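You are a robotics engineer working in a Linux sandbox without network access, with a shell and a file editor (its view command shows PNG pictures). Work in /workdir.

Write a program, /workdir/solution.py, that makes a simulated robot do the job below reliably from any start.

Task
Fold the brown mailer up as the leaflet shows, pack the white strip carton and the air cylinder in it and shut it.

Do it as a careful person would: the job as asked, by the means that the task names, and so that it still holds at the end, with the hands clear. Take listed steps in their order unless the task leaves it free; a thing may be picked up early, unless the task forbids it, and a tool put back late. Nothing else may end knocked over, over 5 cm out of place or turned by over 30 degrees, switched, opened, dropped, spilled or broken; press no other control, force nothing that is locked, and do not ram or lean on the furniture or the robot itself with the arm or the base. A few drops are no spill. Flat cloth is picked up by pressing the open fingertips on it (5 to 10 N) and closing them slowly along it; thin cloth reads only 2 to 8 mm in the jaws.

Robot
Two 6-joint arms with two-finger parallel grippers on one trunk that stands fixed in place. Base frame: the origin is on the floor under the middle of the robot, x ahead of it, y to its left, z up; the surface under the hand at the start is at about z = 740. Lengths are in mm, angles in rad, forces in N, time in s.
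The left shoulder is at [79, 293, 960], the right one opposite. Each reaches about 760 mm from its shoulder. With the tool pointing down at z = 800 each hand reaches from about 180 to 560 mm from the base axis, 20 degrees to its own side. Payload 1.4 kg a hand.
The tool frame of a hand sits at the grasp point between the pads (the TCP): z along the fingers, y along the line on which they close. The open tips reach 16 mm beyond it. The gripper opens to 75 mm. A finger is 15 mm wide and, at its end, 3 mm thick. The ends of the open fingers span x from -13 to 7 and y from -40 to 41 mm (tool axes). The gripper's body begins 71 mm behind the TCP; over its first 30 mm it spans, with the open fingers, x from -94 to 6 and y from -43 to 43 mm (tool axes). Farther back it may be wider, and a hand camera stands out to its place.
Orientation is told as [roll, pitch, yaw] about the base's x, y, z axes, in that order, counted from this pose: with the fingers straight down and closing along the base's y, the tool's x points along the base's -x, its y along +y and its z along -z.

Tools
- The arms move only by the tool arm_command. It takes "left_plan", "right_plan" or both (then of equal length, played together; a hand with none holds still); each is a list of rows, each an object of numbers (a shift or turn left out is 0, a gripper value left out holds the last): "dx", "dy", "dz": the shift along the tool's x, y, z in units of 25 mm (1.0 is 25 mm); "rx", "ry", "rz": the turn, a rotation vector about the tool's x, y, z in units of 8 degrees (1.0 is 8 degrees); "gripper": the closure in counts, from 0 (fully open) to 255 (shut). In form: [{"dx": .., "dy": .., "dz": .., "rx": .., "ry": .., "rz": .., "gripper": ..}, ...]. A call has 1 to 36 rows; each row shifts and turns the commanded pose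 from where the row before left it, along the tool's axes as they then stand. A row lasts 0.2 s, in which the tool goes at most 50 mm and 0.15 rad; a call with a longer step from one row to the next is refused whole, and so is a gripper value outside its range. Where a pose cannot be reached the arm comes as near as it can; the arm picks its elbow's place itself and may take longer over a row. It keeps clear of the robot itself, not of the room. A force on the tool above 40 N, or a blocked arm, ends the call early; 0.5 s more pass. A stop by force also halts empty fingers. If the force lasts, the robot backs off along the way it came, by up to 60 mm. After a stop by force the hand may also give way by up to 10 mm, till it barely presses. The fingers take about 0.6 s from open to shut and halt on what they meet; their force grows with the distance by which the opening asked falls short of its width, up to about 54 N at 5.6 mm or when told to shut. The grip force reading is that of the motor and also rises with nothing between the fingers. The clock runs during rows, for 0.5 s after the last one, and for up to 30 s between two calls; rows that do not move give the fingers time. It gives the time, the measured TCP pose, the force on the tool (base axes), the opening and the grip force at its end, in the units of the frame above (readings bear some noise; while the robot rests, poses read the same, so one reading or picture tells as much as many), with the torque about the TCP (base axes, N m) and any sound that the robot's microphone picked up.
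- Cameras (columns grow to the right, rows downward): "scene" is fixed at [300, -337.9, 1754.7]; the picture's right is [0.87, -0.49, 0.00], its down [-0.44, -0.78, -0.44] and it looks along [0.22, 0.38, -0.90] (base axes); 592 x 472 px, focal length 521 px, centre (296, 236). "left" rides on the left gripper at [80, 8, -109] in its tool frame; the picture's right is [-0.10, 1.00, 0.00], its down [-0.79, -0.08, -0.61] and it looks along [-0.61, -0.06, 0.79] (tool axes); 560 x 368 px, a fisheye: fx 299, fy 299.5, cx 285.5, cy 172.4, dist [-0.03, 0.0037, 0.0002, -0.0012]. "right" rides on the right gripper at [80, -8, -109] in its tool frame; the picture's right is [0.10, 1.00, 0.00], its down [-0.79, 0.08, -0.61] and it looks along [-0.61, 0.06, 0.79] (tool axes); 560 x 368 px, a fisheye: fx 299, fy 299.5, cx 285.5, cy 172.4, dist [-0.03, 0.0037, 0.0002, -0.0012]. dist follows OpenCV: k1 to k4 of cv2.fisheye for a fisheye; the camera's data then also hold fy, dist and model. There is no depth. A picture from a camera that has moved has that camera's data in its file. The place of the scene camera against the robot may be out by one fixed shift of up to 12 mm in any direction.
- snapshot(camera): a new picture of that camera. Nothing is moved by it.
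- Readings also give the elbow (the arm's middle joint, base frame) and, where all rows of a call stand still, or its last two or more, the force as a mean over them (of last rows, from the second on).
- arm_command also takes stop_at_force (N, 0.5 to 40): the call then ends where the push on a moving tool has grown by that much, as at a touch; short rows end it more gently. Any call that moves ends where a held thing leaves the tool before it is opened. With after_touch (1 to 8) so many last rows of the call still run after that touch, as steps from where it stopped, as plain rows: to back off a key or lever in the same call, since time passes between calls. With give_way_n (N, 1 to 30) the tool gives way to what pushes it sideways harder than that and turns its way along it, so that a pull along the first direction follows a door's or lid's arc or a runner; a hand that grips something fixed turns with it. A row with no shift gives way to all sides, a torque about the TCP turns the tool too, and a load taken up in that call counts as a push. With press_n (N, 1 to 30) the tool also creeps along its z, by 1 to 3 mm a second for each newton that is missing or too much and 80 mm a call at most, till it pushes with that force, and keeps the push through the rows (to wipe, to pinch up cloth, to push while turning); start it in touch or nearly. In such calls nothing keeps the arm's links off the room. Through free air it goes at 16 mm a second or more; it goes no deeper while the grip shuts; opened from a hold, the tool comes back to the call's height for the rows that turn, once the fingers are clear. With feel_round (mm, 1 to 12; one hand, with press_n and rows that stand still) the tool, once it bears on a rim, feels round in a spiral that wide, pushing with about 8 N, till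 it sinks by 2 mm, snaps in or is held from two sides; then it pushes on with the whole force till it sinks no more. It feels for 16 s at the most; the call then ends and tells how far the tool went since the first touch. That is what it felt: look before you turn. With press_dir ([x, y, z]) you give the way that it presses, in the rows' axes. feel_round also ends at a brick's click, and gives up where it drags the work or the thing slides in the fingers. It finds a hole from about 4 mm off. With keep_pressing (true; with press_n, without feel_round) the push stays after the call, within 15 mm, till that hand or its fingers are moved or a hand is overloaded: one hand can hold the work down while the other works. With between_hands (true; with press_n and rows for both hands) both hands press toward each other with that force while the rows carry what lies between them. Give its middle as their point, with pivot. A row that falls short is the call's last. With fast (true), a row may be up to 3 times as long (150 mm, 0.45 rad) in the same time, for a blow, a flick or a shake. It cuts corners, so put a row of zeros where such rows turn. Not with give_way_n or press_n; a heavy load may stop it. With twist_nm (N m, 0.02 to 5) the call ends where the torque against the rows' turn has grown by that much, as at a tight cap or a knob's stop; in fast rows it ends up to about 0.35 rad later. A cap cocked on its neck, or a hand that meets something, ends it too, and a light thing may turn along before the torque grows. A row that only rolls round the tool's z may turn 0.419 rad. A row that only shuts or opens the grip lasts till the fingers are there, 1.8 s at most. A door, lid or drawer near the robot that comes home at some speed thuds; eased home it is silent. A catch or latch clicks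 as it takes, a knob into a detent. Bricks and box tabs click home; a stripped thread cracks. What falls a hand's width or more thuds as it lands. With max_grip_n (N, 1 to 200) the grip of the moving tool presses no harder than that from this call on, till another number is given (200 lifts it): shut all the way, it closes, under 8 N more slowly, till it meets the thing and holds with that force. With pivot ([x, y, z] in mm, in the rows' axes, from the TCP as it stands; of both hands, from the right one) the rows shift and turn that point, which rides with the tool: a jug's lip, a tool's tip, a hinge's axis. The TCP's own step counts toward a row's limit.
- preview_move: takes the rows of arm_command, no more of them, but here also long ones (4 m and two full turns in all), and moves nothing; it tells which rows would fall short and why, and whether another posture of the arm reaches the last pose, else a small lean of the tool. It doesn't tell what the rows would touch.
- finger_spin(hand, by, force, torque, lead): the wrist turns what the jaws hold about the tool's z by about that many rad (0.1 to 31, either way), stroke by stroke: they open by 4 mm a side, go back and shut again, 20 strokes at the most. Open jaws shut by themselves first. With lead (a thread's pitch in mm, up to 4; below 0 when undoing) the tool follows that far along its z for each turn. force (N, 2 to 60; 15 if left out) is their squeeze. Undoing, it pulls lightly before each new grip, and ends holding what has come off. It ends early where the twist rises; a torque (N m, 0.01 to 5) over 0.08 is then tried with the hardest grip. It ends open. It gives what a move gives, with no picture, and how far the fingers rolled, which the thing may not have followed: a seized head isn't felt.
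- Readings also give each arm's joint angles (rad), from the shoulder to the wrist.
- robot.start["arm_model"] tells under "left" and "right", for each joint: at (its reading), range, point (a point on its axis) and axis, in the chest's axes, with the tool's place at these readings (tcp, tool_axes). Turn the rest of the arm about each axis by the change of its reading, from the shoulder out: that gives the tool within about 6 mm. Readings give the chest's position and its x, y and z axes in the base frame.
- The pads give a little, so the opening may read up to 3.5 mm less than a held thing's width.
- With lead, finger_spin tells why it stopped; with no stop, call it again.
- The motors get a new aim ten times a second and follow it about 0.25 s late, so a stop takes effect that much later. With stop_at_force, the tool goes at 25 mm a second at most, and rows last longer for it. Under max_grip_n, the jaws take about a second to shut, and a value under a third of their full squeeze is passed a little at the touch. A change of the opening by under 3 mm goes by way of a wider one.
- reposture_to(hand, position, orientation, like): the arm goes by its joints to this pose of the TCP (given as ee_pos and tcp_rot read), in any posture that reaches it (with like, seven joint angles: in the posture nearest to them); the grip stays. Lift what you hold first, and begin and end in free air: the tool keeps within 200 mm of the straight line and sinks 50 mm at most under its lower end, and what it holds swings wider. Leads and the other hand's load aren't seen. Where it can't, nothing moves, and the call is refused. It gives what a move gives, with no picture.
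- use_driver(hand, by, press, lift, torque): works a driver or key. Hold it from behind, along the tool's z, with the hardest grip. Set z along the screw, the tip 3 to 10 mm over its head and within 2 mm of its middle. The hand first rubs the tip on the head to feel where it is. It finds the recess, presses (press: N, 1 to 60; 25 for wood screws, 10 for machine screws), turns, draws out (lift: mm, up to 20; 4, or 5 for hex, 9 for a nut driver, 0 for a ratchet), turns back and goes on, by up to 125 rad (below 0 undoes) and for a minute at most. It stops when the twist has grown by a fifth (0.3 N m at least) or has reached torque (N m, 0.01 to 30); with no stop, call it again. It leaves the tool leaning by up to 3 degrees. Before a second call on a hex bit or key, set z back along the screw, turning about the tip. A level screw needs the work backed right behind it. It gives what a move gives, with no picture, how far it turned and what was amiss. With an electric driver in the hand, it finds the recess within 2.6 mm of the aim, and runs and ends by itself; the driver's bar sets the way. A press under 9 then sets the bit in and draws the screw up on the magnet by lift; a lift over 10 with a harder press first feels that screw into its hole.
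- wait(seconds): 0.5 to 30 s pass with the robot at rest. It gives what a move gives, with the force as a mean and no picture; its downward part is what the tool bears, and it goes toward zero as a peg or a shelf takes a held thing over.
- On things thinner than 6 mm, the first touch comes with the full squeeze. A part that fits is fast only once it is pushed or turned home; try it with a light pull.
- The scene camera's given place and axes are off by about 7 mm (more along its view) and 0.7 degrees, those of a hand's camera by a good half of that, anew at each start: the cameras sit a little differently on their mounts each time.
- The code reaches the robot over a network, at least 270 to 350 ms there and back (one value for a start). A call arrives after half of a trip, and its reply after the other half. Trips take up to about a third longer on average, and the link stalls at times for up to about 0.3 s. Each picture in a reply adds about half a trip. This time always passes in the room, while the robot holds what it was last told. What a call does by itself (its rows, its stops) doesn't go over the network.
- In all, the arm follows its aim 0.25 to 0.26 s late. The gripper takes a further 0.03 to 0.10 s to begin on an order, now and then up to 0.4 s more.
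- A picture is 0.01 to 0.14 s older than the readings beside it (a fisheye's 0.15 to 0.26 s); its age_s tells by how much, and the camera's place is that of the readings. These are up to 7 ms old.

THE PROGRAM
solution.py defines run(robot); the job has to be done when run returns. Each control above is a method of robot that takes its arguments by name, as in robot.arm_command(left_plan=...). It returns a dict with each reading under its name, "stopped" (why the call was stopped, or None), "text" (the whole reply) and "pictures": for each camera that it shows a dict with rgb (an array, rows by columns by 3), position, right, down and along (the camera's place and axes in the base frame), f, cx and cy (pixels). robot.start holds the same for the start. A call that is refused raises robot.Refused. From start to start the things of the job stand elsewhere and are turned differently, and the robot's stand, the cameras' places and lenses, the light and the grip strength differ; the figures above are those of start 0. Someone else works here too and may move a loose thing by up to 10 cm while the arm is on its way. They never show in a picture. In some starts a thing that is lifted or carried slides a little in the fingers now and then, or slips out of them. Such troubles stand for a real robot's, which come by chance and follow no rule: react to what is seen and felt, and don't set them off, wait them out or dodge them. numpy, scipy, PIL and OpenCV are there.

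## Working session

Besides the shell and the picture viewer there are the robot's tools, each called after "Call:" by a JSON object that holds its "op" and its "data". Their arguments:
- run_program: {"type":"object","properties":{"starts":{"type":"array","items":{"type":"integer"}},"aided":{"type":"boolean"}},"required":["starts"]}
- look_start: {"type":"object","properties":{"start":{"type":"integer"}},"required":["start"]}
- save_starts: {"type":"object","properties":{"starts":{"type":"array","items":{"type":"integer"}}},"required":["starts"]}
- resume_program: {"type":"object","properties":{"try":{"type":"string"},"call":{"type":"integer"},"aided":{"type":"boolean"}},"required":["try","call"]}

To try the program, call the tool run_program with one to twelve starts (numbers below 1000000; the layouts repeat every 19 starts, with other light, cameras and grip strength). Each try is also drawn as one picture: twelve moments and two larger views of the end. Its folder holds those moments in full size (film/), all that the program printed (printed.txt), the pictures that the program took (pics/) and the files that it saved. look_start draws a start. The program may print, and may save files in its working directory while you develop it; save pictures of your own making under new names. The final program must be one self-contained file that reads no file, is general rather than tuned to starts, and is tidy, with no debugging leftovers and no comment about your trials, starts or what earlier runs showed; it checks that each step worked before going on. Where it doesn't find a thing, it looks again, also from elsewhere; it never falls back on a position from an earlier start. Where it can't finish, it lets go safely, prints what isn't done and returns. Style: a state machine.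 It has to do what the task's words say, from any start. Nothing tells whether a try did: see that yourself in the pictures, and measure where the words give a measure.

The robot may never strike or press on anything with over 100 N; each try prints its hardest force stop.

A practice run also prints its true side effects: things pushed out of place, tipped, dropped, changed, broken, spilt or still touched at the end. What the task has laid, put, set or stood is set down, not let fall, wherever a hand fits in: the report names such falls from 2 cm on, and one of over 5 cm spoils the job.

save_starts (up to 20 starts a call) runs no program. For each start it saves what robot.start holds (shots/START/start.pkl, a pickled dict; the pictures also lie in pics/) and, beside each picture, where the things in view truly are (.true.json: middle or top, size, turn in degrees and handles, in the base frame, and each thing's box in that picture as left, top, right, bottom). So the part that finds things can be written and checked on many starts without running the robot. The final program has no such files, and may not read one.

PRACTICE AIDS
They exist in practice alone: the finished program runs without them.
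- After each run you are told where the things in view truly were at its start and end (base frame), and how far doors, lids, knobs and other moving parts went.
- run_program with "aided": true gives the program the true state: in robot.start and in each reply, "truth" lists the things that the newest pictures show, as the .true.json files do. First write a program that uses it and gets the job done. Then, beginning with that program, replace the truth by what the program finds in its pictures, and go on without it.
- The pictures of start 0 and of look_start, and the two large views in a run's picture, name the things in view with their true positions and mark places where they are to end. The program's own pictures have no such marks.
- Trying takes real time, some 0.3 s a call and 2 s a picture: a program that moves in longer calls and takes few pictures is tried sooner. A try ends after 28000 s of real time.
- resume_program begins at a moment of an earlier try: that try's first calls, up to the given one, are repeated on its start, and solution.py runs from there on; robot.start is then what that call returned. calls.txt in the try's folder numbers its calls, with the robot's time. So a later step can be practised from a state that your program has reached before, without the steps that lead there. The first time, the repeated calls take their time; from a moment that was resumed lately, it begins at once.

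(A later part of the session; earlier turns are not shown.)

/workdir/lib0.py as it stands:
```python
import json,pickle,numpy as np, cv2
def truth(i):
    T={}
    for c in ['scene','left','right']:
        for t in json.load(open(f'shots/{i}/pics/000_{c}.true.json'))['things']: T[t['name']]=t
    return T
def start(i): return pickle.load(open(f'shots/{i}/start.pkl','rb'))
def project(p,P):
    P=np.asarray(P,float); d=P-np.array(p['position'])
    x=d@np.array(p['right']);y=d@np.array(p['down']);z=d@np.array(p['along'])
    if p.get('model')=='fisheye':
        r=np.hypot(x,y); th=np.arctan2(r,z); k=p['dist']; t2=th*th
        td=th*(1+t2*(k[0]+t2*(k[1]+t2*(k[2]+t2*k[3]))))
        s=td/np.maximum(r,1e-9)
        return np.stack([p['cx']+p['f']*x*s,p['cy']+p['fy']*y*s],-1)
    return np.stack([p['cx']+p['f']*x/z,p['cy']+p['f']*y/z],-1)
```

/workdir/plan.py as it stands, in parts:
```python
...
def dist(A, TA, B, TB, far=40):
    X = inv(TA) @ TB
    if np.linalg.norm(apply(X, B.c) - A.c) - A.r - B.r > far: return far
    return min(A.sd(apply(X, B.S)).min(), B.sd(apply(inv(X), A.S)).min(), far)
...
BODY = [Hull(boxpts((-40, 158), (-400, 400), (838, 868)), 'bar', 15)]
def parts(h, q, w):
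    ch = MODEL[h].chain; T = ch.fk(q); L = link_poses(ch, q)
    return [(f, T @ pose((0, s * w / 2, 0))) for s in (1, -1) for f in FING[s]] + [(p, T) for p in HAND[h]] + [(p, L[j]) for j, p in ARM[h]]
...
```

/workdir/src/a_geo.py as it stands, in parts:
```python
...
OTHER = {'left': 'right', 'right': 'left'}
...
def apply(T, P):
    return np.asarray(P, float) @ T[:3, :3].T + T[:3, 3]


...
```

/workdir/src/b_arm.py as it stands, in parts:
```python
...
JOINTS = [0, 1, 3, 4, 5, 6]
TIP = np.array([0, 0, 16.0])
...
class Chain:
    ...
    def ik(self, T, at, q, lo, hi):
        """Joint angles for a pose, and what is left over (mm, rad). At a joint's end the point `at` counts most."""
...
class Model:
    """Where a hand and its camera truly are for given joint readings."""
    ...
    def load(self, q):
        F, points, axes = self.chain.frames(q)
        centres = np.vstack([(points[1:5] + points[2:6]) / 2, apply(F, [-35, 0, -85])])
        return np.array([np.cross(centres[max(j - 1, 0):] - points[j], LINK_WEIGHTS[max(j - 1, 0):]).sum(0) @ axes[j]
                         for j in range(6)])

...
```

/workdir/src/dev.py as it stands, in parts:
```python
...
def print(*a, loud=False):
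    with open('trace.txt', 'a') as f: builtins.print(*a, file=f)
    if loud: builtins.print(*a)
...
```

View /workdir/pics/m.png

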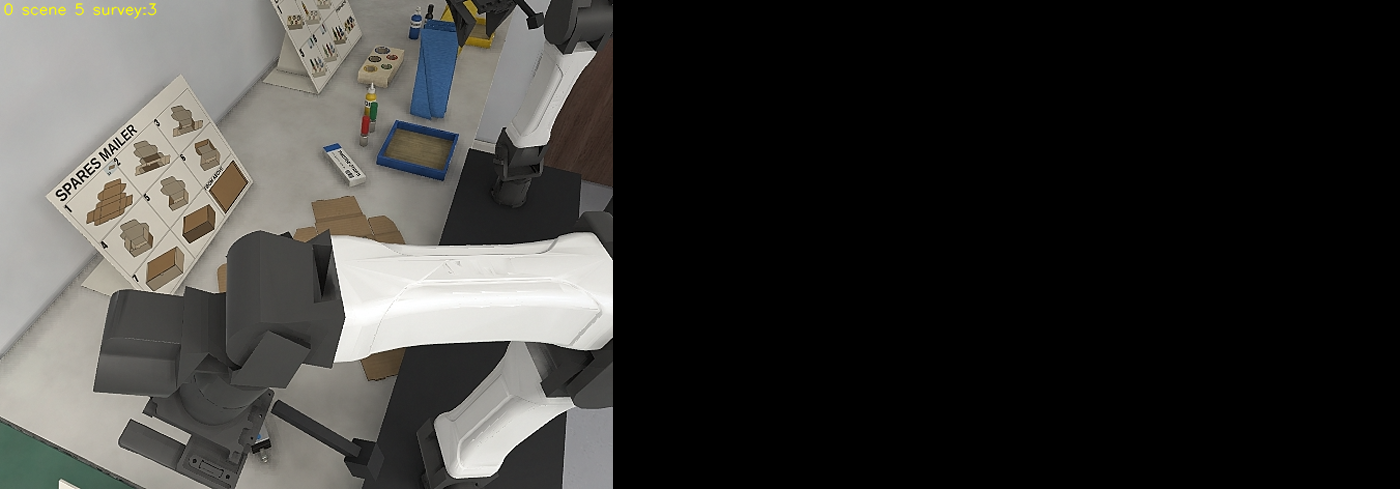

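```bash
cd /workdir && python3 - <<'E'
from lib0 import *
import numpy as np
for i in range(19):
    s=start(i); p=s['pictures']['scene']
    print(i, np.round(p['position']), np.round(p['along'],2), np.round(p['right'],2), round(p['f']), p['rgb'].shape, s['left_ee_pos'], s['right_ee_pos'], s['chest position'])
E
sed -n '/^== .* back_wall/,/^104/p' runs/056_start14/trace.txt | cut -c1-150
```

```text
0 [ 300. -338. 1755.] [ 0.22  0.38 -0.9 ] [ 0.87 -0.49  0.  ] 521 (472, 592, 3) [354.8, 173.5, 951.5] [268.9, -457.7, 949.7] [0.2, -0.0, 960.1]
1 [  96.  -50. 2160.] [ 0.26  0.06 -0.96] [ 0.22 -0.98  0.  ] 648 (472, 592, 3) [283.7, 429.5, 950.5] [235.7, -495.7, 983.5] [-0.1, -0.0, 960.0]
2 [  29. -218. 1754.] [ 0.35  0.16 -0.92] [ 0.42 -0.91  0.  ] 596 (472, 592, 3) [264.5, 65.4, 980.4] [292.0, -562.1, 951.5] [-0.1, -0.1, 959.9]
3 [  63.  -88. 1789.] [ 0.28  0.2  -0.94] [ 0.59 -0.81  0.  ] 498 (472, 592, 3) [376.0, 327.7, 950.0] [304.1, -388.4, 948.3] [0.0, -0.1, 960.2]
4 [ 118. -147. 1823.] [ 0.18  0.13 -0.97] [ 0.59 -0.81  0.  ] 536 (472, 592, 3) [268.4, 56.1, 951.2] [296.5, -557.4, 950.7] [0.1, -0.1, 959.9]
5 [ 215. -206. 1776.] [ 0.19  0.23 -0.95] [ 0.78 -0.63  0.  ] 533 (472, 592, 3) [260.4, 81.5, 997.7] [255.9, -472.8, 987.1] [0.0, 0.1, 959.9]
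6 [ 155. -143. 1760.] [ 0.21  0.22 -0.95] [ 0.73 -0.69  0.  ] 629 (472, 592, 3) [320.3, 231.6, 976.5] [267.1, -55.8, 950.9] [0.1, 0.1, 960.0]
7 [ 119. -179. 1820.] [ 0.3   0.21 -0.93] [ 0.58 -0.82  0.  ] 544 (472, 592, 3) [323.6, 530.5, 955.0] [333.8, -521.6, 951.3] [-0.1, -0.0, 960.1]
8 [ 128.  143. 1755.] [ 0.36 -0.03 -0.93] [-0.1 -1.   0. ] 557 (472, 592, 3) [276.0, 447.7, 948.1] [334.1, -212.6, 951.0] [0.0, -0.1, 959.9]
9 [ 232.  112. 1829.] [ 0.17 -0.11 -0.98] [-0.55 -0.84  0.  ] 484 (472, 592, 3) [245.9, 487.2, 950.1] [276.2, -442.4, 987.0] [0.1, -0.1, 960.0]
10 [ 294.  245. 1741.] [ 0.16 -0.37 -0.91] [-0.91 -0.41  0.  ] 481 (472, 592, 3) [304.5, 395.8, 1022.9] [348.5, -330.6, 951.0] [0.2, -0.0, 959.9]
11 [ 273.  -49. 1840.] [ 0.13  0.05 -0.99] [ 0.36 -0.93  0.  ] 461 (472, 592, 3) [361.4, 479.7, 972.2] [290.7, -164.8, 1017.6] [0.0, -0.1, 960.2]
12 [  38. -209. 1785.] [ 0.34  0.21 -0.91] [ 0.53 -0.85  0.  ] 552 (472, 592, 3) [309.8, 120.3, 984.3] [319.9, -536.6, 950.3] [-0.1, -0.0, 959.9]
13 [ 139. -141. 1761.] [ 0.16  0.22 -0.96] [ 0.81 -0.58  0.  ] 474 (472, 592, 3) [350.5, 182.3, 950.8] [311.1, -121.4, 951.1] [-0.1, -0.0, 959.9]
14 [  24. -312. 2077.] [ 0.37  0.2  -0.91] [ 0.47 -0.89  0.  ] 648 (472, 592, 3) [361.7, 158.2, 950.7] [258.3, -464.3, 988.8] [-0.2, -0.1, 960.0]
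15 [ 182.  172. 1808.] [ 0.18 -0.15 -0.97] [-0.63 -0.78  0.  ] 428 (472, 592, 3) [241.9, 485.5, 1013.1] [279.0, -439.5, 994.5] [-0.1, -0.1, 959.8]
16 [ 235. -260. 1782.] [ 0.21  0.28 -0.93] [ 0.8 -0.6  0. ] 502 (472, 592, 3) [264.9, 457.2, 999.4] [259.4, -468.4, 982.6] [0.1, -0.0, 960.2]
17 [ 152.  547. 1538.] [ 0.26 -0.61 -0.75] [-0.92 -0.39  0.  ] 470 (472, 592, 3) [268.7, 45.0, 976.0] [279.6, -574.7, 951.2] [-0.1, 0.1, 959.8]
18 [ 329.   33. 1763.] [ 0.15 -0.12 -0.98] [-0.61 -0.79  0.  ] 476 (472, 592, 3) [308.1, 131.2, 951.7] [358.8, -165.5, 950.7] [0.0, -0.1, 960.0]
== 101 back_wall t=253 23:29:48
102 back_wall:9 l(121,10,30)d(10,-40,22)F(13,-3,9)w0 M(326,-85,84.5) B=30 flap=-1 F=13 lid=4 Ro=1
103 back_wall:11 l(21,10,37)d(-28,1,3)F(6,4,4)w0 M(322,-94,79.9) B=127 lid=2
104 back_wall:12 M(322,-94,79.7) B=126
== 106 back_wall t=274 23:30:11
107 back_wall:9 l(121,10,30)d(-0,-2,0)F(1,-2,1)w0 M(322,-93,79.5)
108 back_wall:11 l(21,10,37)d(-4,4,2)F(8,3,9)w0 B=136 flap=-3 LBe=-3 lid=-11 RBe=-3
109 back_wall:12 M(322,-93,79.7) B=137 LBe=-4 RBe=-4
110 back_wall:14 l(90,10,55)d(-1,0,-1)F(0,-1,-3)w0 B=78 flap=-1 LBe=-1 lid=-1 RBe=-1
111 see:3 #24 scene
   see 0.98 M(319,-89,79.9) err(-0.6,-1.6,0.4) sd(1.1,0.6,0.2) F=14~6/13 B=79~2/78
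== 111 back_wall t=295 23:30:37
== 111 front_wall t=295 23:30:37
112 front_wal:13 l(10,-77,17)d(-5,-4,9)F(4,5,0)w0 r(-142,0,18)d(-1,1,-0)F(1,0,1)w0 M(321,-94,79.7)
113 front_wal:14 l(10,-77,3)d(1,8,-6)F(8,7,25)w0 M(322,-94,79.4)
114 front_wal:16 r(-111,0,5)d(-3,0,-2)F(-4,-0,-2)w0 F=14
115 front_wal:18 r(-22,0,36)d(-63,2,6)F(-3,1,-2)w0 F=62 right hand out of reach, approached as far as the arm can: row 8 (row 8: the arm would meet th
116 front_wal:18 r(-22,0,36)d(-63,2,6)F(-4,-0,-4)w0 M(322,-94,79.2) right hand out of reach, approached as far as the arm can: row 1 (row 1: the arm w
117 front_wal:18 r(-22,0,36)d(-63,2,6)F(-4,0,-4)w0 right hand out of reach, approached as far as the arm can: row 1 (row 1: the arm would meet the rob
118 front_wal:18 r(-22,0,36)d(-63,2,6)F(-3,-1,-3)w0 right hand out of reach, approached as far as the arm can: row 1 (row 1: the arm would meet the ro
119 front_wal:18 r(-22,0,36)d(-62,1,6)F(-3,-1,-6)w0 M(322,-94,79.1) F=64 right hand out of reach, approached as far as the arm can: row 1 (row 1: the 
120 front_wal:18 r(-22,0,36)d(-62,1,6)F(-2,-0,-4)w0 M(322,-93,79.1) lid=-0 right hand out of reach, approached as far as the arm can: row 1 (row 1: th
TROUBLE 120 front_wall a pose is out of the right arm's reach (row 1 (row 1: the arm would meet the robot's body; short by 30.0 mm and 0.105 ra [('fro
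121 let_go:6 l(10,-77,3)d(4,4,4)F(1,0,3)w0 M(323,-89,77.1 t4 z4) F=52
122 let_go:6 r(-84,1,43)d(1,1,1)F(-4,0,-2)w0
123 stand_asi:6 l(10,-77,3)d(3,5,3)F(1,1,2)w0
124 stand_asi:7 l(488,106,305)d(-0,1,-1)F(-3,1,-3)w75 M(360,-11,100.6 t0 z1) B=64 F=34 lid=-1
125 stand_asi:6 r(-84,1,260)d(-5,3,10)F(1,2,-2)w0 M(360,-11,100.7 t0 z1) flap=-1
126 stand_asi:7 r(-460,8,305)d(-6,-8,-11)F(-2,-2,2)w75 M(360,-11,100.0 t0 z1)
127 anchor:6 left(-0.4,0.0,-0.7) t=332.6
128 anchor:6 right(0.2,-0.3,-0.0) t=333.6
129 see:3 #25 scene
   see 0.84 M(357,-6,100.7) err(-0.5,-0.5,0.9) sd(0.7,0.6,0.2) F=33~5/? B=65~1/?
== 129 front_wall t=334 23:31:18
130 front_wal:13 l(10,-45,17)d(-0,0,2)F(3,2,1)w0 r(-142,32,18)d(-0,1,1)F(1,1,1)w0 M(360,-11,100.6 t0 z1) B=65 F=34 LBe=-1 Lo=-1 RBe=-1
131 front_wal:14 l(10,-45,3)d(1,1,-5)F(1,1,23)w0 M(360,-11,100.6) Lo=1
132 front_wal:16 r(-106,32,22)d(-1,-0,-2)F(-1,-1,-0)w0
133 front_wal:18 r(-22,32,36)d(-2,2,-2)F(-6,0,5)w0 F=138 LFe=-6 RFe=-6
134 front_wal:19 M(360,-11,100.4) F=139 LFe=-8 RFe=-8
135 front_wal:21 r(-105,32,62)d(1,2,1)F(0,3,1)w0 F=82 LFe=-1 RFe=-1
136 see:3 #26 scene
   see 0.66 M(357,-7,100.5) err(-1.3,-0.8,0.3) sd(0.6,0.8,0.2) F=83~2/82 B=65~2/65
137 see:3 #27 scene
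   see 0.66 M(357,-7,100.5) err(-1.5,-0.9,0.3) sd(0.6,0.8,0.2) F=83~2/82 B=65~2/65
TROUBLE 137 front_wall the mailer does not look as it should [('front_wall', 1247), ('see', 902)]
138 let_go:6 l(11,-42,48)d(3,1,-4)F(-0,0,-2)w0
139 let_go:6 r(-136,32,94)d(1,3,-2)F(1,1,-1)w0
140 stand_asi:6 l(11,-42,170)d(1,-1,-0)F(5,3,-2)w0 flap=-1
141 stand_asi:7 l(420,-20,305)d(-1,1,-0)F(-2,2,-2)w75 M(360,-10,100.4 t0 z1) B=66 LBe=-1
142 stand_asi:6 r(-136,32,260)d(-0,-1,-3)F(2,3,-1)w0 M(360,-10,100.7 t0 z1) flap=-1
143 stand_asi:7 r(-501,222,305)d(2,-0,-2)F(4,1,-4)w74 M(360,-10,101.0 t0 z1)
144 anchor:6 left(-0.5,0.1,-0.7) t=386.1
145 anchor:6 right(0.7,0.7,-0.4) t=387.2
146 see:3 #28 scene
   see 0.80 M(357,-7,100.8) err(-2.1,-0.7,-0.0) sd(0.6,0.6,0.2) F=89~4/? B=65~1/?
== 146 front_wall t=387 23:32:02
== 146 turn_back t=387 23:32:02
147 turn_back:13 r(-60,0,38)d(0,-2,3)F(-1,-0,2)w40 M(360,-10,100.4 t0 z1) B=66 F=82 LBe=-1 LFe=-1 RBe=-1 RFe=-1
148 turn_back:14 r(-60,0,38)d(0,-2,3)F(-1,-1,2)w3g56 M(360,-11,100.8) B=65 F=89
149 turn_back:17 r(-29,38,38)d(3,-8,4)F(1,-2,2)w2g56 M(373,7,50.7 t0 z1) F=87
150 turn_back:19 r(-60,0,38)d(2,-1,2)F(1,-0,0)w40 M(373,7,50.7) B=66 F=82
151 turn_back:20 r(-115,0,100)d(0,0,-2)F(1,-1,0)w40
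152 see:3 #29 scene
   see 0.95 M(369,11,50.8) err(-1.5,-0.5,0.2) sd(0.5,0.5,0.2) F=83~5/82 B=65~1/66
== 152 turn_back t=405 23:32:21
153 turn_back:13 r(-63,0,38)d(1,-0,4)F(0,-0,0)w40
154 turn_back:14 r(-63,0,38)d(1,-0,3)F(0,1,0)w2g56 M(374,8,50.5 t0 z1)
155 turn_back:17 r(-36,51,38)d(0,-3,3)F(-6,-1,0)w2g57 M(378,10,0.0 t0 z1)
156 turn_back:19 r(-63,0,38)d(2,0,3)F(-0,-0,1)w40 M(378,10,0.0)
157 turn_back:20 r(-115,0,100)d(-1,-1,-1)F(1,3,0)w40
158 see:3 #30 scene
   see 0.86 M(374,14,0.2) err(0.2,-0.8,0.4) sd(0.8,0.5,0.2) F=83~7/82 B=66~2/66
== 158 turn_back t=422 23:32:36
== 158 ears right t=422 23:32:36
159 hold:4 l(-45,200,130)d(2,3,2)F(0,-1,2)w75 r(-45,-200,130)d(-1,-0,-0)F(2,1,0)w40
160 hold:5 l(-14,7,17)d(-0,-0,2)F(-3,2,2)w0 B=66 F=82 lid=-1
161 hold:6 l(-14,7,3)d(-6,4,-5)F(2,-2,14)w0
162 front_ear:3 r(-81,-142,23)d(3,1,3)F(-0,1,2)w0
163 front_ear:5 r(-24,-119,30)d(-5,-1,-2)F(-1,-1,2)w0 F=84 RFe=64
164 front_ear:7 r(-31,-71,29)d(-6,2,2)F(2,0,2)w0 F=73 RFe=145
165 front_ear:8 #31 scene
166 front_ear:9 RFe=146
167 front_ear:11 r(-28,-166,39)d(-1,0,1)F(-1,1,1)w0 RFe=86
168 back_ear:3 r(90,-142,17)d(-4,-1,-4)F(-3,1,1)w0
169 back_ear:5 r(36,-121,41)d(-3,2,1)F(3,-2,-2)w0 B=75 RBe=70
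170 back_ear:7 r(44,-68,38)d(10,-2,4)F(1,-2,2)w0 B=58 RBe=140
171 back_ear:8 #32 scene
172 back_ear:9 RBe=141
173 back_ear:11 r(19,-166,55)d(-3,2,-2)F(4,0,-2)w0 B=62 RBe=83
174 see:3 #33 scene
   see 0.89 M(371,14,0.7) err(-3.1,-1.0,0.8) sd(0.7,0.8,0.3) F=77~1/73 B=59~2/62 RFe=90~23/86 RBe=82~25/83
== 174 ears right t=470 23:33:23
== 174 ears left t=470 23:33:23
175 hold:4 l(-45,200,130)d(-1,1,-2)F(-1,0,0)w0 r(-45,-200,130)d(-2,0,-2)F(-4,-1,-1)w0
176 hold:5 r(-14,-7,17)d(-2,1,3)F(-4,-2,2)w0 M(378,10,0.2) B=62 F=73 lid=-1
177 hold:6 r(-14,-7,3)d(-8,-4,-5)F(-0,2,13)w0 M(378,10,0.1) right hand out of reach, approached as far as the arm can: row 7 (row 7: the arm would mee
178 front_ear:3 l(-83,142,20)d(2,-1,2)F(-0,-1,2)w0
179 front_ear:5 l(-28,119,33)d(-4,1,-2)F(-3,2,-1)w0 F=81 LFe=58
180 front_ear:7 l(-34,71,32)d(-4,-2,1)F(3,1,-1)w0 F=72 LFe=150
181 front_ear:8 #34 scene
182 front_ear:9 M(378,9,0.1)
183 front_ear:11 l(-31,166,42)d(-2,0,-1)F(-1,-0,1)w0 LFe=89
184 back_ear:3 l(91,142,13)d(-4,0,-6)F(-1,0,-0)w0
185 back_ear:5 l(41,121,44)d(-2,-2,1)F(3,2,-2)w0 B=73 LBe=68 lid=-1
186 back_ear:7 l(49,68,39)d(10,2,3)F(-1,1,2)w0 B=60 LBe=144
187 back_ear:8 #35 scene M(378,9,0.0)
188 back_ear:9
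189 back_ear:11 l(24,166,57)d(-3,-2,-2)F(2,1,-1)w0 B=62 LBe=85
190 see:3 #36 scene
   see 0.93 M(374,14,0.5) err(0.2,-0.5,0.7) sd(0.6,0.5,0.2) F=73~1/72 B=62~2/62 LFe=95~24/89 LBe=88~3/85 RFe=90~7/86 RBe=82~7/83
== 190 ears left t=520 23:34:15
== 190 square t=520 23:34:15
191 square:8 l(116,108,87)d(-2,1,-5)F(-8,-1,1)w0 B=64 Lw=1 lid=-1
192 square:10 l(63,108,103)d(-1,1,-4)F(1,-1,-1)w0 B=92 Lw=2 lid=1
193 square:12 l(93,170,97)d(1,-2,2)F(5,1,-1)w0 B=79
194 square:15 l(-92,70,38)d(-2,0,-0)F(-2,1,1)w0
195 square:17 l(-63,70,48)d(1,-1,1)F(-4,1,-0)w0 F=92
196 square:19 l(-78,90,95)d(-1,-0,-3)F(-1,-1,-2)w0 F=82 Lw=2
197 see:3 #37 scene
   see 0.96 M(375,14,0.1) err(1.3,-0.3,0.3) sd(0.5,0.4,0.2) F=77~1/82 B=80~1/79 LFe=95~7/89 LBe=87~4/85 RFe=90~7/86 RBe=82~7/83
== 197 square t=538 23:34:40
== 197 crease_side left t=538 23:34:40
198 take_edge:14 l(-6,250,95)d(-1,-2,1)F(-2,0,-1)w0
199 take_edge:20 l(-6,246,14)d(1,-1,2)F(0,1,2)w0
200 take_edge:21 l(-6,235,0)d(-0,-5,2)F(0,5,0)w0
201 take_edge:22 l(-6,232,32)d(0,-12,6)F(-3,-1,0)w0 M(378,7,-0.2) B=78 Li=1 Lt=1 Lw=1
202 take_edge:24 l(-6,194,74)d(-1,1,-2)F(3,1,-0)w0
203 take_edge:25 l(-6,251,45)d(0,-2,1)F(4,2,-2)w0
204 scoop:3 l(-6,245,4)d(2,1,2)F(1,0,1)w55
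205 scoop:4 l(-6,220,4)d(-0,10,-1)F(2,7,2)w55
206 scoop:8 l(-6,255,20)d(-1,-2,0)F(-2,-1,0)w55
207 take_edge:20 l(-6,246,14)d(2,-1,3)F(-0,1,1)w0
208 take_edge:21 l(-6,235,0)d(-1,-6,2)F(0,5,3)w0
209 take_edge:22 l(-6,232,32)d(-1,-3,1)F(-4,1,3)w0 M(378,6,-0.5) Li=6 Lo=9 Lt=7
210 take_edge:24 l(-6,194,74)d(-0,6,-5)F(3,3,-2)w0 Li=10 Lo=25 Lt=10 Lw=1
211 take_edge:25 l(-6,251,45)d(0,-2,1)F(-2,-2,0)w0 Li=0 Lo=6
212 scoop:3 l(-6,245,4)d(0,1,2)F(1,-0,1)w56
213 scoop:4 l(-6,220,4)d(-1,1,-1)F(1,1,1)w56
214 pinch:2 l(-6,203,55)d(0,-0,-2)F(3,2,-3)w56 Li=2 Lo=14 Lt=2 Lw=1
215 pinch:3 l(-6,203,55)d(1,1,-2)F(1,0,-0)w2g56 Li=7 Lo=20 Lt=7
216 crease_si:11 l(-6,118,114)d(2,4,2)F(0,-0,2)w2g56 M(379,6,-0.9) Li=5 Lo=75 Lt=6
217 crease_si:12 M(378,6,-0.9) LBe=86 Li=4 Lt=5
218 crease_si:14 l(-6,184,72)d(2,-2,5)F(0,-0,4)w2g56 M(379,6,-0.9) LBe=85 Li=22 Lo=28 Lt=14
219 crease_si:16 r(-45,-200,130)d(-1,1,-2)F(-1,1,-1)w0 M(379,6,-1.0 t0 z1) Li=23 Lo=27
220 crease_si:18 l(-6,149,46)d(2,-5,-0)F(-2,3,3)w2g56 M(382,2,0.8 t0 z1) F=82 Li=106 Lt=10
221 crease_si:19 Li=107
222 crease_si:21 l(-6,145,85)d(-0,0,-2)F(0,1,-1)w2g56 M(378,3,0.6 t1 z2) Li=75 Lo=28 Lt=4
223 crease_si:23 l(-20,215,150)d(2,-1,0)F(-1,-1,1)w45 M(378,3,1.0) Li=61 Lo=19 Lt=1 RBe=83
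224 see:3 #38 scene
   see 0.97 M(375,7,0.6) err(0.8,-0.8,-0.2) sd(0.4,0.5,0.2) F=78~1/? B=78~1/? LFe=95~7/89 LBe=87~4/85 Lo=20~3/19 Li=61~7/61 RFe=91~7/86 RBe=82~7/83
== 224 crease_side left t=606 23:36:09
== 224 roll_side left t=606 23:36:09
225 hold:4 l(-45,200,130)d(0,1,-1)F(1,-1,-0)w45 r(-45,-200,130)d(-2,1,-1)F(-0,1,-0)w0
226 hold:5 r(-14,-7,17)d(-2,1,1)F(-2,-1,2)w0 M(378,3,0.5) B=77 F=82 lid=1
227 hold:6 r(-14,-7,3)d(-10,-3,-6)F(1,0,14)w0 M(378,2,0.5) right hand out of reach, approached as far as the arm can: row 7 (row 7: the arm would meet
228 roll_side:15 l(-6,197,58)d(2,0,2)F(1,0,1)w50
229 roll_side:17 l(-6,99,92)d(-1,-2,2)F(1,2,0)w56 Li=80 Lo=61 Lt=4 Lw=1
230 roll_side:19 l(-6,78,88)d(0,-3,2)F(1,2,-0)w57 LBe=87 Li=73 Lo=82 Lt=2
231 roll_side:19 l(-6,70,82)d(0,-2,3)F(0,2,-0)w56 LBe=90 LFe=90 Li=72 Lo=90
232 roll_side:20 #39 scene
233 roll_side:22 l(-6,65,75)d(-1,-1,-0)F(0,0,-0)w52 Li=84 Lt=5
234 roll_side:22 l(-5,65,68)d(-3,-2,-2)F(-0,2,-0)w48 Li=97 Lt=6
235 roll_side:22 l(-4,67,61)d(-5,-2,-3)F(1,1,0)w46 LBe=89 LFe=89 Li=107 Lo=88 Lt=8
236 roll_side:22 l(-2,69,55)d(-7,-2,-3)F(1,1,1)w41 Li=117 Lo=89
237 roll_side:22 l(0,73,48)d(-9,-3,-2)F(-1,1,1)w36 LBe=90 LFe=90 Li=124 Lo=90
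238 roll_side:22 l(2,78,42)d(-9,-3,-0)F(-3,1,6)w28g13 Lt=19
239 roll_side:22 l(3,85,35)d(-9,-6,5)F(-4,3,5)w25g12 B=78 Li=123 Lt=26
240 roll_side:22 l(3,93,28)d(-9,-8,9)F(-5,4,10)w19g22 B=79 Lt=36
241 latch:4 l(-6,100,32)d(-1,-3,4)F(-2,2,3)w14g22 M(378,2,0.7) B=80 Li=124 Lt=45
242 latch:5 l(-36,100,69)d(-3,-5,9)F(-5,1,9)w12g7 M(389,-4,-6.0) B=81 Li=122 Lt=55
243 latch:7 l(-36,100,66)d(-2,-5,7)F(-3,1,11)w11g5 M(389,-4,-6.2) B=82 Li=120 Lt=58
244 latch:7 l(-36,100,66)d(1,-6,11)F(-2,-0,-0)w24 M(392,-1,-6.6) Li=116 Lt=47 stopped: stopped in row 1 (left hand): the held thing left the tool; the
245 latch:7 r(-14,-7,3)d(-4,-6,-6)F(2,2,13)w0 M(396,-5,-3.3) Li=121 Lt=58 right hand out of reach, approached as far as the arm can: row 6 (row 6: the
246 latch:7 l(-36,100,66)d(-7,-3,-1)F(-4,0,18)w11 M(396,-5,-3.6) Li=119 Lt=60
247 latch:7 l(-36,100,66)d(-9,-3,-2)F(-3,-1,21)w11
248 latch:7 l(-36,100,66)d(-10,-3,-2)F(-2,-1,22)w9g30 M(396,-5,-3.3)
249 latch:7 l(-36,100,66)d(-12,-2,-6)F(-3,-1,25)w9g30 Lt=61
250 latch:7 l(-36,100,66)d(-12,-3,-5)F(-3,-3,25)w14 M(396,-5,-3.7) Li=116 Lt=60
251 latch:10 #40 scene Li=118
252 latch:11 l(-36,100,85)d(-7,-4,-7)F(1,-3,-0)w11 M(395,-5,-3.7) Li=120 Lt=58
253 latch:16 l(-6,96,66)d(0,-1,2)F(0,-2,1)w32g6 M(394,-4,-2.6) LBe=89 LFe=89 Li=100 Lo=87 Lt=38
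254 latch:18 l(-6,96,66)d(0,-1,1)F(-1,-1,6)w32g7
255 latch:18 l(-6,96,66)d(-1,0,-2)F(-1,-2,11)w32g6
256 latch:18 l(-6,96,66)d(-4,1,-5)F(1,-3,14)w32g8 Li=99 Lt=40
257 latch:20 l(-6,96,66)d(2,-3,6)F(-2,-0,0)w26 M(399,-7,-1.6 t0 z1) Li=105 Lt=37 stopped: stopped in row 3 (left hand): the held thing left the tool; 
258 latch:20 r(-14,-7,3)d(-6,-6,-6)F(3,2,12)w0 M(398,-6,-1.9) Li=106 Lo=88 right hand out of reach, approached as far as the arm can: row 5 (row 5: th
259 latch:20 l(-6,96,66)d(-3,-2,-1)F(2,-4,9)w26g4 Li=104 Lt=44
260 latch:20 l(-6,96,66)d(0,-3,4)F(2,-2,2)w18g10 M(400,-8,-1.6 t4 z8) Li=113 Lo=89 Lt=51 Ro=-1 stopped: stopped in row 3 (left hand): the held thing l
261 latch:20 r(-14,-7,3)d(-7,-6,-6)F(1,1,14)w0 M(397,-7,-3.0) Li=108 Lt=47 right hand out of reach, approached as far as the arm can: row 6 (row 6: th
262 latch:20 l(-6,96,66)d(-3,-4,-0)F(1,-2,13)w22g6 Lt=48
263 latch:20 l(-6,96,66)d(-1,-8,2)F(1,-1,1)w16 M(398,-9,-2.8 t0 z1) LBe=90 LFe=90 Li=118 Lo=90 stopped: stopped in row 3 (left hand): the held thing l
264 latch:20 r(-14,-7,3)d(-8,-5,-6)F(2,2,12)w0 M(397,-7,-2.4) B=81 F=81 Lt=49 right hand out of reach, approached as far as the arm can: row 5 (row 5:
265 latch:20 l(-6,96,66)d(-4,-4,-1)F(-1,-4,10)w17g6 Li=117
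266 latch:20 l(-6,96,66)d(-0,-10,4)F(0,-0,-1)w18 M(398,-8,-2.3 t0 z1) Lt=47 stopped: stopped in row 3 (left hand): the held thing left the tool; the c
267 latch:20 r(-14,-7,3)d(-9,-5,-6)F(2,3,12)w0 M(397,-7,-2.5 t0 z1) B=82 Li=121 Lt=51 right hand out of reach, approached as far as the arm can: row 6
268 latch:20 l(-6,96,66)d(-7,-5,-4)F(1,-5,8)w14g7 M(397,-7,-2.5) Li=120 Lt=53
269 latch:20 l(-6,96,66)d(-9,-6,-4)F(-2,-3,9)w9g14 M(397,-7,-2.2 t0 z1) Li=121 Lt=58
270 latch:21 l(-6,96,66)d(-6,-6,-1)F(-1,-1,1)w9g13 F=82 Li=120 Lt=59
271 latch:22 l(-6,96,66)d(-5,-6,-1)F(-2,-1,0)w28 M(397,-7,-2.2) F=81 Li=114 Lt=50
272 latch:23 l(-20,100,100)d(-4,5,-7)F(-2,2,-0)w28 M(397,-7,-1.9) B=79 LBe=85 LFe=87 Li=73 Lo=52 Lt=34
273 roll_side:25 l(-45,200,130)d(-6,4,-5)F(2,-1,-1)w28
274 see:3 #41 scene
   see 0.95 M(394,-2,-1.9) err(0.8,-0.3,0.2) sd(0.5,0.5,0.2) F=80~1/81 B=81~1/79 LFe=95~7/87 LBe=87~7/85 Lo=46~1/52 Lt=83~6/34 Li=91~7/73 RFe=91~7/86 
== 274 roll_side left t=705 23:38:04
275 roll_side:15 l(-6,164,93)d(-4,6,-2)F(-1,-0,2)w50 Lw=1
276 roll_side:17 l(-6,99,92)d(-7,2,-3)F(2,0,-1)w56 Lo=55
277 roll_side:19 l(-6,78,88)d(-5,1,-4)F(2,1,-2)w57 LBe=86 Lo=75
278 roll_side:19 l(-2,67,86)d(-8,3,-8)F(0,2,-2)w56 B=78 LBe=88 LFe=88 Lo=85
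279 roll_side:20 #42 scene
280 roll_side:22 l(-6,65,75)d(-5,4,-9)F(2,1,-0)w52 M(396,-7,-1.9) LBe=87 LFe=89 Li=75 Lo=79
281 roll_side:22 l(-2,61,73)d(-12,6,-14)F(0,0,-0)w48 LBe=90 Li=83 Lo=82 Lt=33
282 roll_side:22 l(3,60,71)d(-17,7,-16)F(-2,2,0)w45 B=79 Li=96 Lo=84 Lt=25
283 roll_side:22 l(9,61,67)d(-21,8,-17)F(-2,2,1)w41 B=80 LBe=88 Li=93 Lo=86 Lt=36
284 roll_side:22 l(13,64,62)d(-23,8,-16)F(-3,1,2)w36 LBe=89 Li=94 Lo=87 Lt=41
285 roll_side:22 l(14,68,55)d(-22,6,-14)F(-5,5,2)w31 Li=100 Lo=89 Lt=44
286 roll_side:22 l(14,75,49)d(-20,6,-11)F(-1,2,2)w22 M(397,-8,-2.3) Li=111 Lt=46
287 roll_side:22 l(14,83,43)d(-18,4,-6)F(-7,5,2)w17g8 M(397,-8,-2.2) LBe=90 LFe=90 Li=115 Lo=90 Lt=49
288 latch:4 l(-6,100,32)d(1,-2,5)F(-2,1,2)w8g38 M(396,-8,-2.3 t1 z2) Li=124 Lt=54 stopped: stopped in row 3 (left hand): the held thing left the tool;
289 latch:4 r(-33,1,3)d(0,4,3)F(0,1,-1)w0 M(396,-8,-2.2 t0 z1) B=81 Li=122 Lt=50 RFe=85 stopped: stopped in row 4 (left hand): the held thing left the
TROUBLE 289 roll_side left a move was cut short (stopped in row 4 (left hand): the held thing left the tool; the commanded pose is now the measured [(
290 let_go:6 l(-24,99,78)d(0,1,-2)F(1,-1,-1)w24 M(391,-22,2.7) B=79 LBe=85 LFe=89 Li=75 Lo=56 Lt=34
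291 let_go:6 r(-45,-10,46)d(-6,-5,-7)F(3,2,-3)w0g43 M(391,-23,2.5) F=80
292 stand_asi:6 l(-24,99,260)d(-1,1,-3)F(-1,0,-2)w24 flap=-1 Li=73 Lo=52
293 stand_asi:7 l(-107,409,305)d(-1,0,-0)F(1,1,1)w75
294 stand_asi:6 r(-45,-10,260)d(0,0,-11)F(-1,-1,-1)w0g43 M(391,-23,3.0) flap=-1 Lw=1
295 stand_asi:7 r(-146,-543,305)d(1,5,15)F(-1,3,-3)w75 Lo=52
296 anchor:6 left(-0.6,0.0,-0.2) t=748.5
297 anchor:6 right(-0.1,0.8,2.1) t=749.6
298 see:3 #43 scene
   see 0.96 M(387,-18,2.5) err(0.4,0.0,-0.3) sd(0.3,0.5,0.1) F=78~1/? B=80~1/? LFe=95~7/89 LBe=87~7/85 Lo=51~1/52 Lt=33~5/34 Li=74~5/73 RFe=91~7/? RBe
== 298 roll_side left t=750 23:38:55
299 hold:4 l(-45,200,130)d(1,1,2)F(-3,1,-2)w75 r(-45,-200,130)d(-1,-1,1)F(0,-2,1)w75 RBe=83 RFe=85
300 hold:5 r(-14,-7,17)d(-2,-0,2)F(-1,1,2)w0 M(391,-23,2.5) B=79 F=80
301 hold:6 r(-14,-7,3)d(-10,-5,-7)F(2,2,15)w0 B=78
302 roll_side:15 l(-6,155,98)d(0,0,3)F(-0,0,3)w50 M(391,-23,2.6) Lw=1
303 roll_side:17 l(-6,99,92)d(-1,-3,2)F(2,2,-1)w56 Lo=62
304 roll_side:19 l(-6,78,88)d(-3,-2,-0)F(-0,1,-2)w57 LBe=87 Lo=80 RBe=82
305 roll_side:19 l(-4,69,83)d(-3,-1,-1)F(-1,0,-1)w56 LBe=89 Lo=88
306 roll_side:20 #44 scene
307 roll_side:22 l(-6,65,75)d(-4,2,-7)F(0,1,0)w52 LBe=88 Lo=82
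308 roll_side:22 l(-3,63,72)d(-7,3,-10)F(-1,2,1)w52 LBe=87 Li=79 Lo=80 Lt=36
309 roll_side:22 l(-0,62,68)d(-11,4,-12)F(-2,2,-1)w45 M(390,-23,2.6) LBe=89 Li=89 Lo=84 Lt=31
310 roll_side:22 l(4,64,63)d(-15,5,-11)F(-3,4,-0)w41 LBe=88 Lo=86 Lt=36
311 roll_side:22 l(7,67,56)d(-16,4,-9)F(-3,2,1)w36 LBe=89 Li=92 Lo=89 Lt=41
312 roll_side:22 l(9,72,49)d(-15,2,-6)F(-3,3,2)w31 M(391,-23,2.6) LBe=90 Li=100 Lt=44
313 roll_side:22 l(9,79,42)d(-14,-0,-1)F(-0,0,1)w28 M(391,-23,2.5) Li=105 Lt=43
314 roll_side:22 l(8,88,34)d(-12,-3,4)F(-4,4,5)w19g15 B=79 Li=113 Lo=90 Lt=47
315 latch:4 l(-6,100,32)d(1,-3,6)F(-0,1,3)w13g20 M(390,-23,2.8) B=80 LFe=90 Li=121 Lt=48
316 latch:5 l(-36,100,69)d(-6,-4,19)F(-0,-1,1)w12g7 M(392,-27,0.9 t0 z1) B=81 F=81 Li=122 Lt=52 stopped: stopped in row 6 (left hand): the held thing 
317 latch:5 r(-14,-7,3)d(-9,-4,-7)F(1,3,14)w0 M(392,-27,0.9) Li=121 Lt=54
318 latch:5 l(-36,100,69)d(-2,-3,7)F(-3,0,3)w11 M(392,-27,0.7) B=82 F=82 Li=120 Lt=56
319 latch:7 l(-36,100,66)d(-3,-3,7)F(-4,2,12)w11 Lt=57
320 latch:7 l(-36,100,66)d(-1,-6,10)F(1,-0,0)w11 M(394,-29,0.5 t0 z1) Li=119 Lt=59 stopped: stopped in row 4 (left hand): the held thing left the tool
321 latch:7 r(-14,-7,3)d(-11,-4,-8)F(2,3,14)w0 M(393,-29,0.7) Lt=58
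322 latch:7 l(-36,100,66)d(-3,-5,5)F(-3,0,17)w11 M(393,-30,0.7) Li=115 Lt=62
323 latch:7 l(-36,100,66)d(-5,-3,3)F(-3,-1,22)w11 Li=112 Lt=66
324 latch:7 l(-36,100,66)d(-4,-4,3)F(-4,-0,22)w8g18 B=83 F=83 Lt=68
325 latch:7 l(-36,100,66)d(-8,-2,-3)F(-2,-1,25)w8g19
326 latch:7 l(-36,100,66)d(-8,-3,-2)F(-3,-1,27)w12g12 Li=106 Lt=70
327 latch:10 #45 scene
328 latch:11 l(-36,100,85)d(-1,-7,-8)F(1,0,-2)w11 M(395,-31,0.5 t0 z1) Li=113 Lt=65 stopped: stopped in row 9 (left hand): the held thing left the too
329 latch:11 r(-14,-7,3)d(-13,-4,-8)F(4,5,13)w0 M(395,-31,0.5) Li=114
330 latch:11 l(-36,100,85)d(-2,-5,-4)F(1,-3,-3)w11 Li=116 Lt=62
331 latch:16 l(-6,96,66)d(5,-2,6)F(1,-0,4)w31 M(394,-31,0.7) B=82 F=82 LBe=89 LFe=89 Li=88 Lo=85 Lt=45
332 latch:18 l(-6,96,66)d(5,-1,4)F(1,-2,4)w32 B=83 F=83 Li=95 Lo=86 Lt=42
333 latch:18 l(-6,96,66)d(2,-0,0)F(2,-4,8)w32 Lt=43
334 latch:18 l(-6,96,66)d(9,-8,13)F(0,-1,1)w31 M(399,-44,-0.3) B=82 LBe=87 LFe=88 Li=78 Lo=77 Lt=39 stopped: stopped in row 4 (left hand): the arm was
TROUBLE 334 roll_side left a move was cut short (stopped in row 4 (left hand): the arm was blocked (hand on something outside); the commanded pose  [(
335 let_go:6 l(-7,113,81)d(-9,8,-15)F(1,-1,-2)w43 M(398,-46,0.3) B=79 F=82 LBe=83 Li=73 Lo=52 Lt=40
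336 let_go:6 r(-29,-14,46)d(-10,-8,-11)F(1,1,-1)w0g43 M(397,-46,0.3) F=80
337 stand_asi:6 l(-7,113,260)d(0,0,-19)F(0,0,-2)w43
338 stand_asi:7 l(-68,431,305)d(-1,-5,6)F(-2,-2,-3)w75
339 stand_asi:6 r(-29,-14,260)d(-1,0,-14)F(-2,-1,-3)w0g43 M(397,-46,0.0) flap=-1 Lw=1
340 stand_asi:7 r(-180,-515,305)d(0,7,21)F(-0,1,-2)w75
341 anchor:6 left(0.9,-0.2,-0.4) t=836.2
342 anchor:6 right(0.4,0.5,0.8) t=837.3
343 see:3 #46 scene
   see 0.97 M(394,-41,0.3) err(1.1,-0.6,0.5) sd(0.3,0.4,0.2) F=79~1/? B=80~1/? LFe=95~7/? LBe=87~7/? Lo=51~1/? Lt=39~5/40 Li=72~6/73 RFe=92~7/? RBe=82
== 343 roll_side left t=837 23:40:35
END roll_side left t=837 ['M(397,-46,0.0)', 'Li=73', 'Lt=40', 'Lw=1']
```

```bash
cd /workdir && cat > oor.py <<'E'
from plan import *
rows=[]
for d in sorted(glob.glob('runs/056_*')):
    L=pickle.load(open(d+'/log.pkl','rb'))
    for tag,r,info in L:
        if tag.endswith('hold:6'):
            h='right' if r['right_force'][2]>r['left_force'][2] else 'left'
            oor=[v for k,v in r.items() if 'out of reach' in k]
            mod=Model(L[0][1],h); q=mod.chain.ik(info['asked'][h],TIP,np.array(r[h+'_joint angles'])[JOINTS],-9,9)[0]
            o=OTHER[h]; qo=np.array(r[o+'_joint angles'])[JOINTS]
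            A=parts(h,q,0); B=parts(o,qo,0)
            bar=min((round(float(dist(a,T,BODY[0],np.eye(4),150))),a.name) for a,T in A if a.name!='upper')
            oth=min((round(float(dist(a,T,b,U,150))),a.name,b.name) for a,T in A for b,U in B)
            cam=apply(info['asked'][h],(96,0,-117))
            rows.append((h,bool(oor),bar,oth,cam.round().tolist(),np.degrees(q).round().tolist(),re.findall(r'short by (\S+)',oor[0]) if oor else ''))
for r in sorted(rows,key=lambda r:(r[0],r[4][0]))[::3]: print(*r)
E
python3 oor.py | cut -c1-170
```

```text
left True (21, 'cam') (150, 'body', 'body') [163.0, 90.0, 801.0] [40.0, 33.0, 135.0, -5.0, 93.0, 44.0] ['16.0']
left True (19, 'cam') (150, 'body', 'body') [165.0, 89.0, 803.0] [39.0, 34.0, 134.0, -4.0, 92.0, 45.0] ['10.0']
left False (22, 'cam') (150, 'body', 'body') [171.0, 96.0, 801.0] [39.0, 34.0, 133.0, -4.0, 91.0, 40.0] 
left False (23, 'cam') (150, 'body', 'body') [174.0, 95.0, 800.0] [38.0, 36.0, 131.0, -1.0, 92.0, 42.0] 
left False (24, 'cam') (150, 'body', 'body') [178.0, 94.0, 800.0] [38.0, 36.0, 131.0, -2.0, 91.0, 40.0] 
left False (25, 'cam') (150, 'body', 'body') [180.0, 86.0, 799.0] [39.0, 37.0, 129.0, -1.0, 91.0, 41.0] 
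left False (25, 'cam') (150, 'body', 'body') [185.0, 86.0, 800.0] [38.0, 38.0, 127.0, 2.0, 92.0, 41.0] 
left False (25, 'cam') (150, 'body', 'body') [186.0, 96.0, 801.0] [36.0, 38.0, 128.0, 2.0, 91.0, 40.0] 
left False (29, 'cam') (150, 'body', 'body') [189.0, 85.0, 796.0] [37.0, 38.0, 128.0, 1.0, 93.0, 43.0] 
right True (25, 'cam') (150, 'body', 'body') [167.0, -74.0, 797.0] [43.0, 37.0, 129.0, -1.0, 93.0, 43.0] ['16.0']
right False (24, 'cam') (150, 'body', 'body') [170.0, -76.0, 799.0] [41.0, 36.0, 130.0, -2.0, 93.0, 45.0] 
right False (25, 'cam') (150, 'body', 'body') [174.0, -60.0, 798.0] [42.0, 38.0, 127.0, -0.0, 93.0, 49.0] 
right False (25, 'cam') (150, 'body', 'body') [174.0, -86.0, 798.0] [40.0, 37.0, 130.0, -2.0, 92.0, 41.0] 
right False (26, 'cam') (150, 'body', 'body') [176.0, -63.0, 798.0] [42.0, 39.0, 126.0, 1.0, 93.0, 46.0] 
right False (21, 'cam') (150, 'body', 'body') [177.0, -72.0, 803.0] [41.0, 38.0, 126.0, 4.0, 92.0, 44.0] 
right False (25, 'cam') (150, 'body', 'body') [179.0, -73.0, 799.0] [40.0, 38.0, 127.0, 2.0, 92.0, 44.0] 
right False (29, 'cam') (150, 'body', 'body') [181.0, -68.0, 795.0] [41.0, 39.0, 126.0, 2.0, 94.0, 45.0] 
right False (28, 'cam') (150, 'body', 'body') [184.0, -78.0, 796.0] [41.0, 40.0, 123.0, 5.0, 93.0, 40.0] 
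right False (29, 'cam') (150, 'body', 'body') [186.0, -74.0, 796.0] [41.0, 41.0, 122.0, 5.0, 93.0, 39.0] 
```

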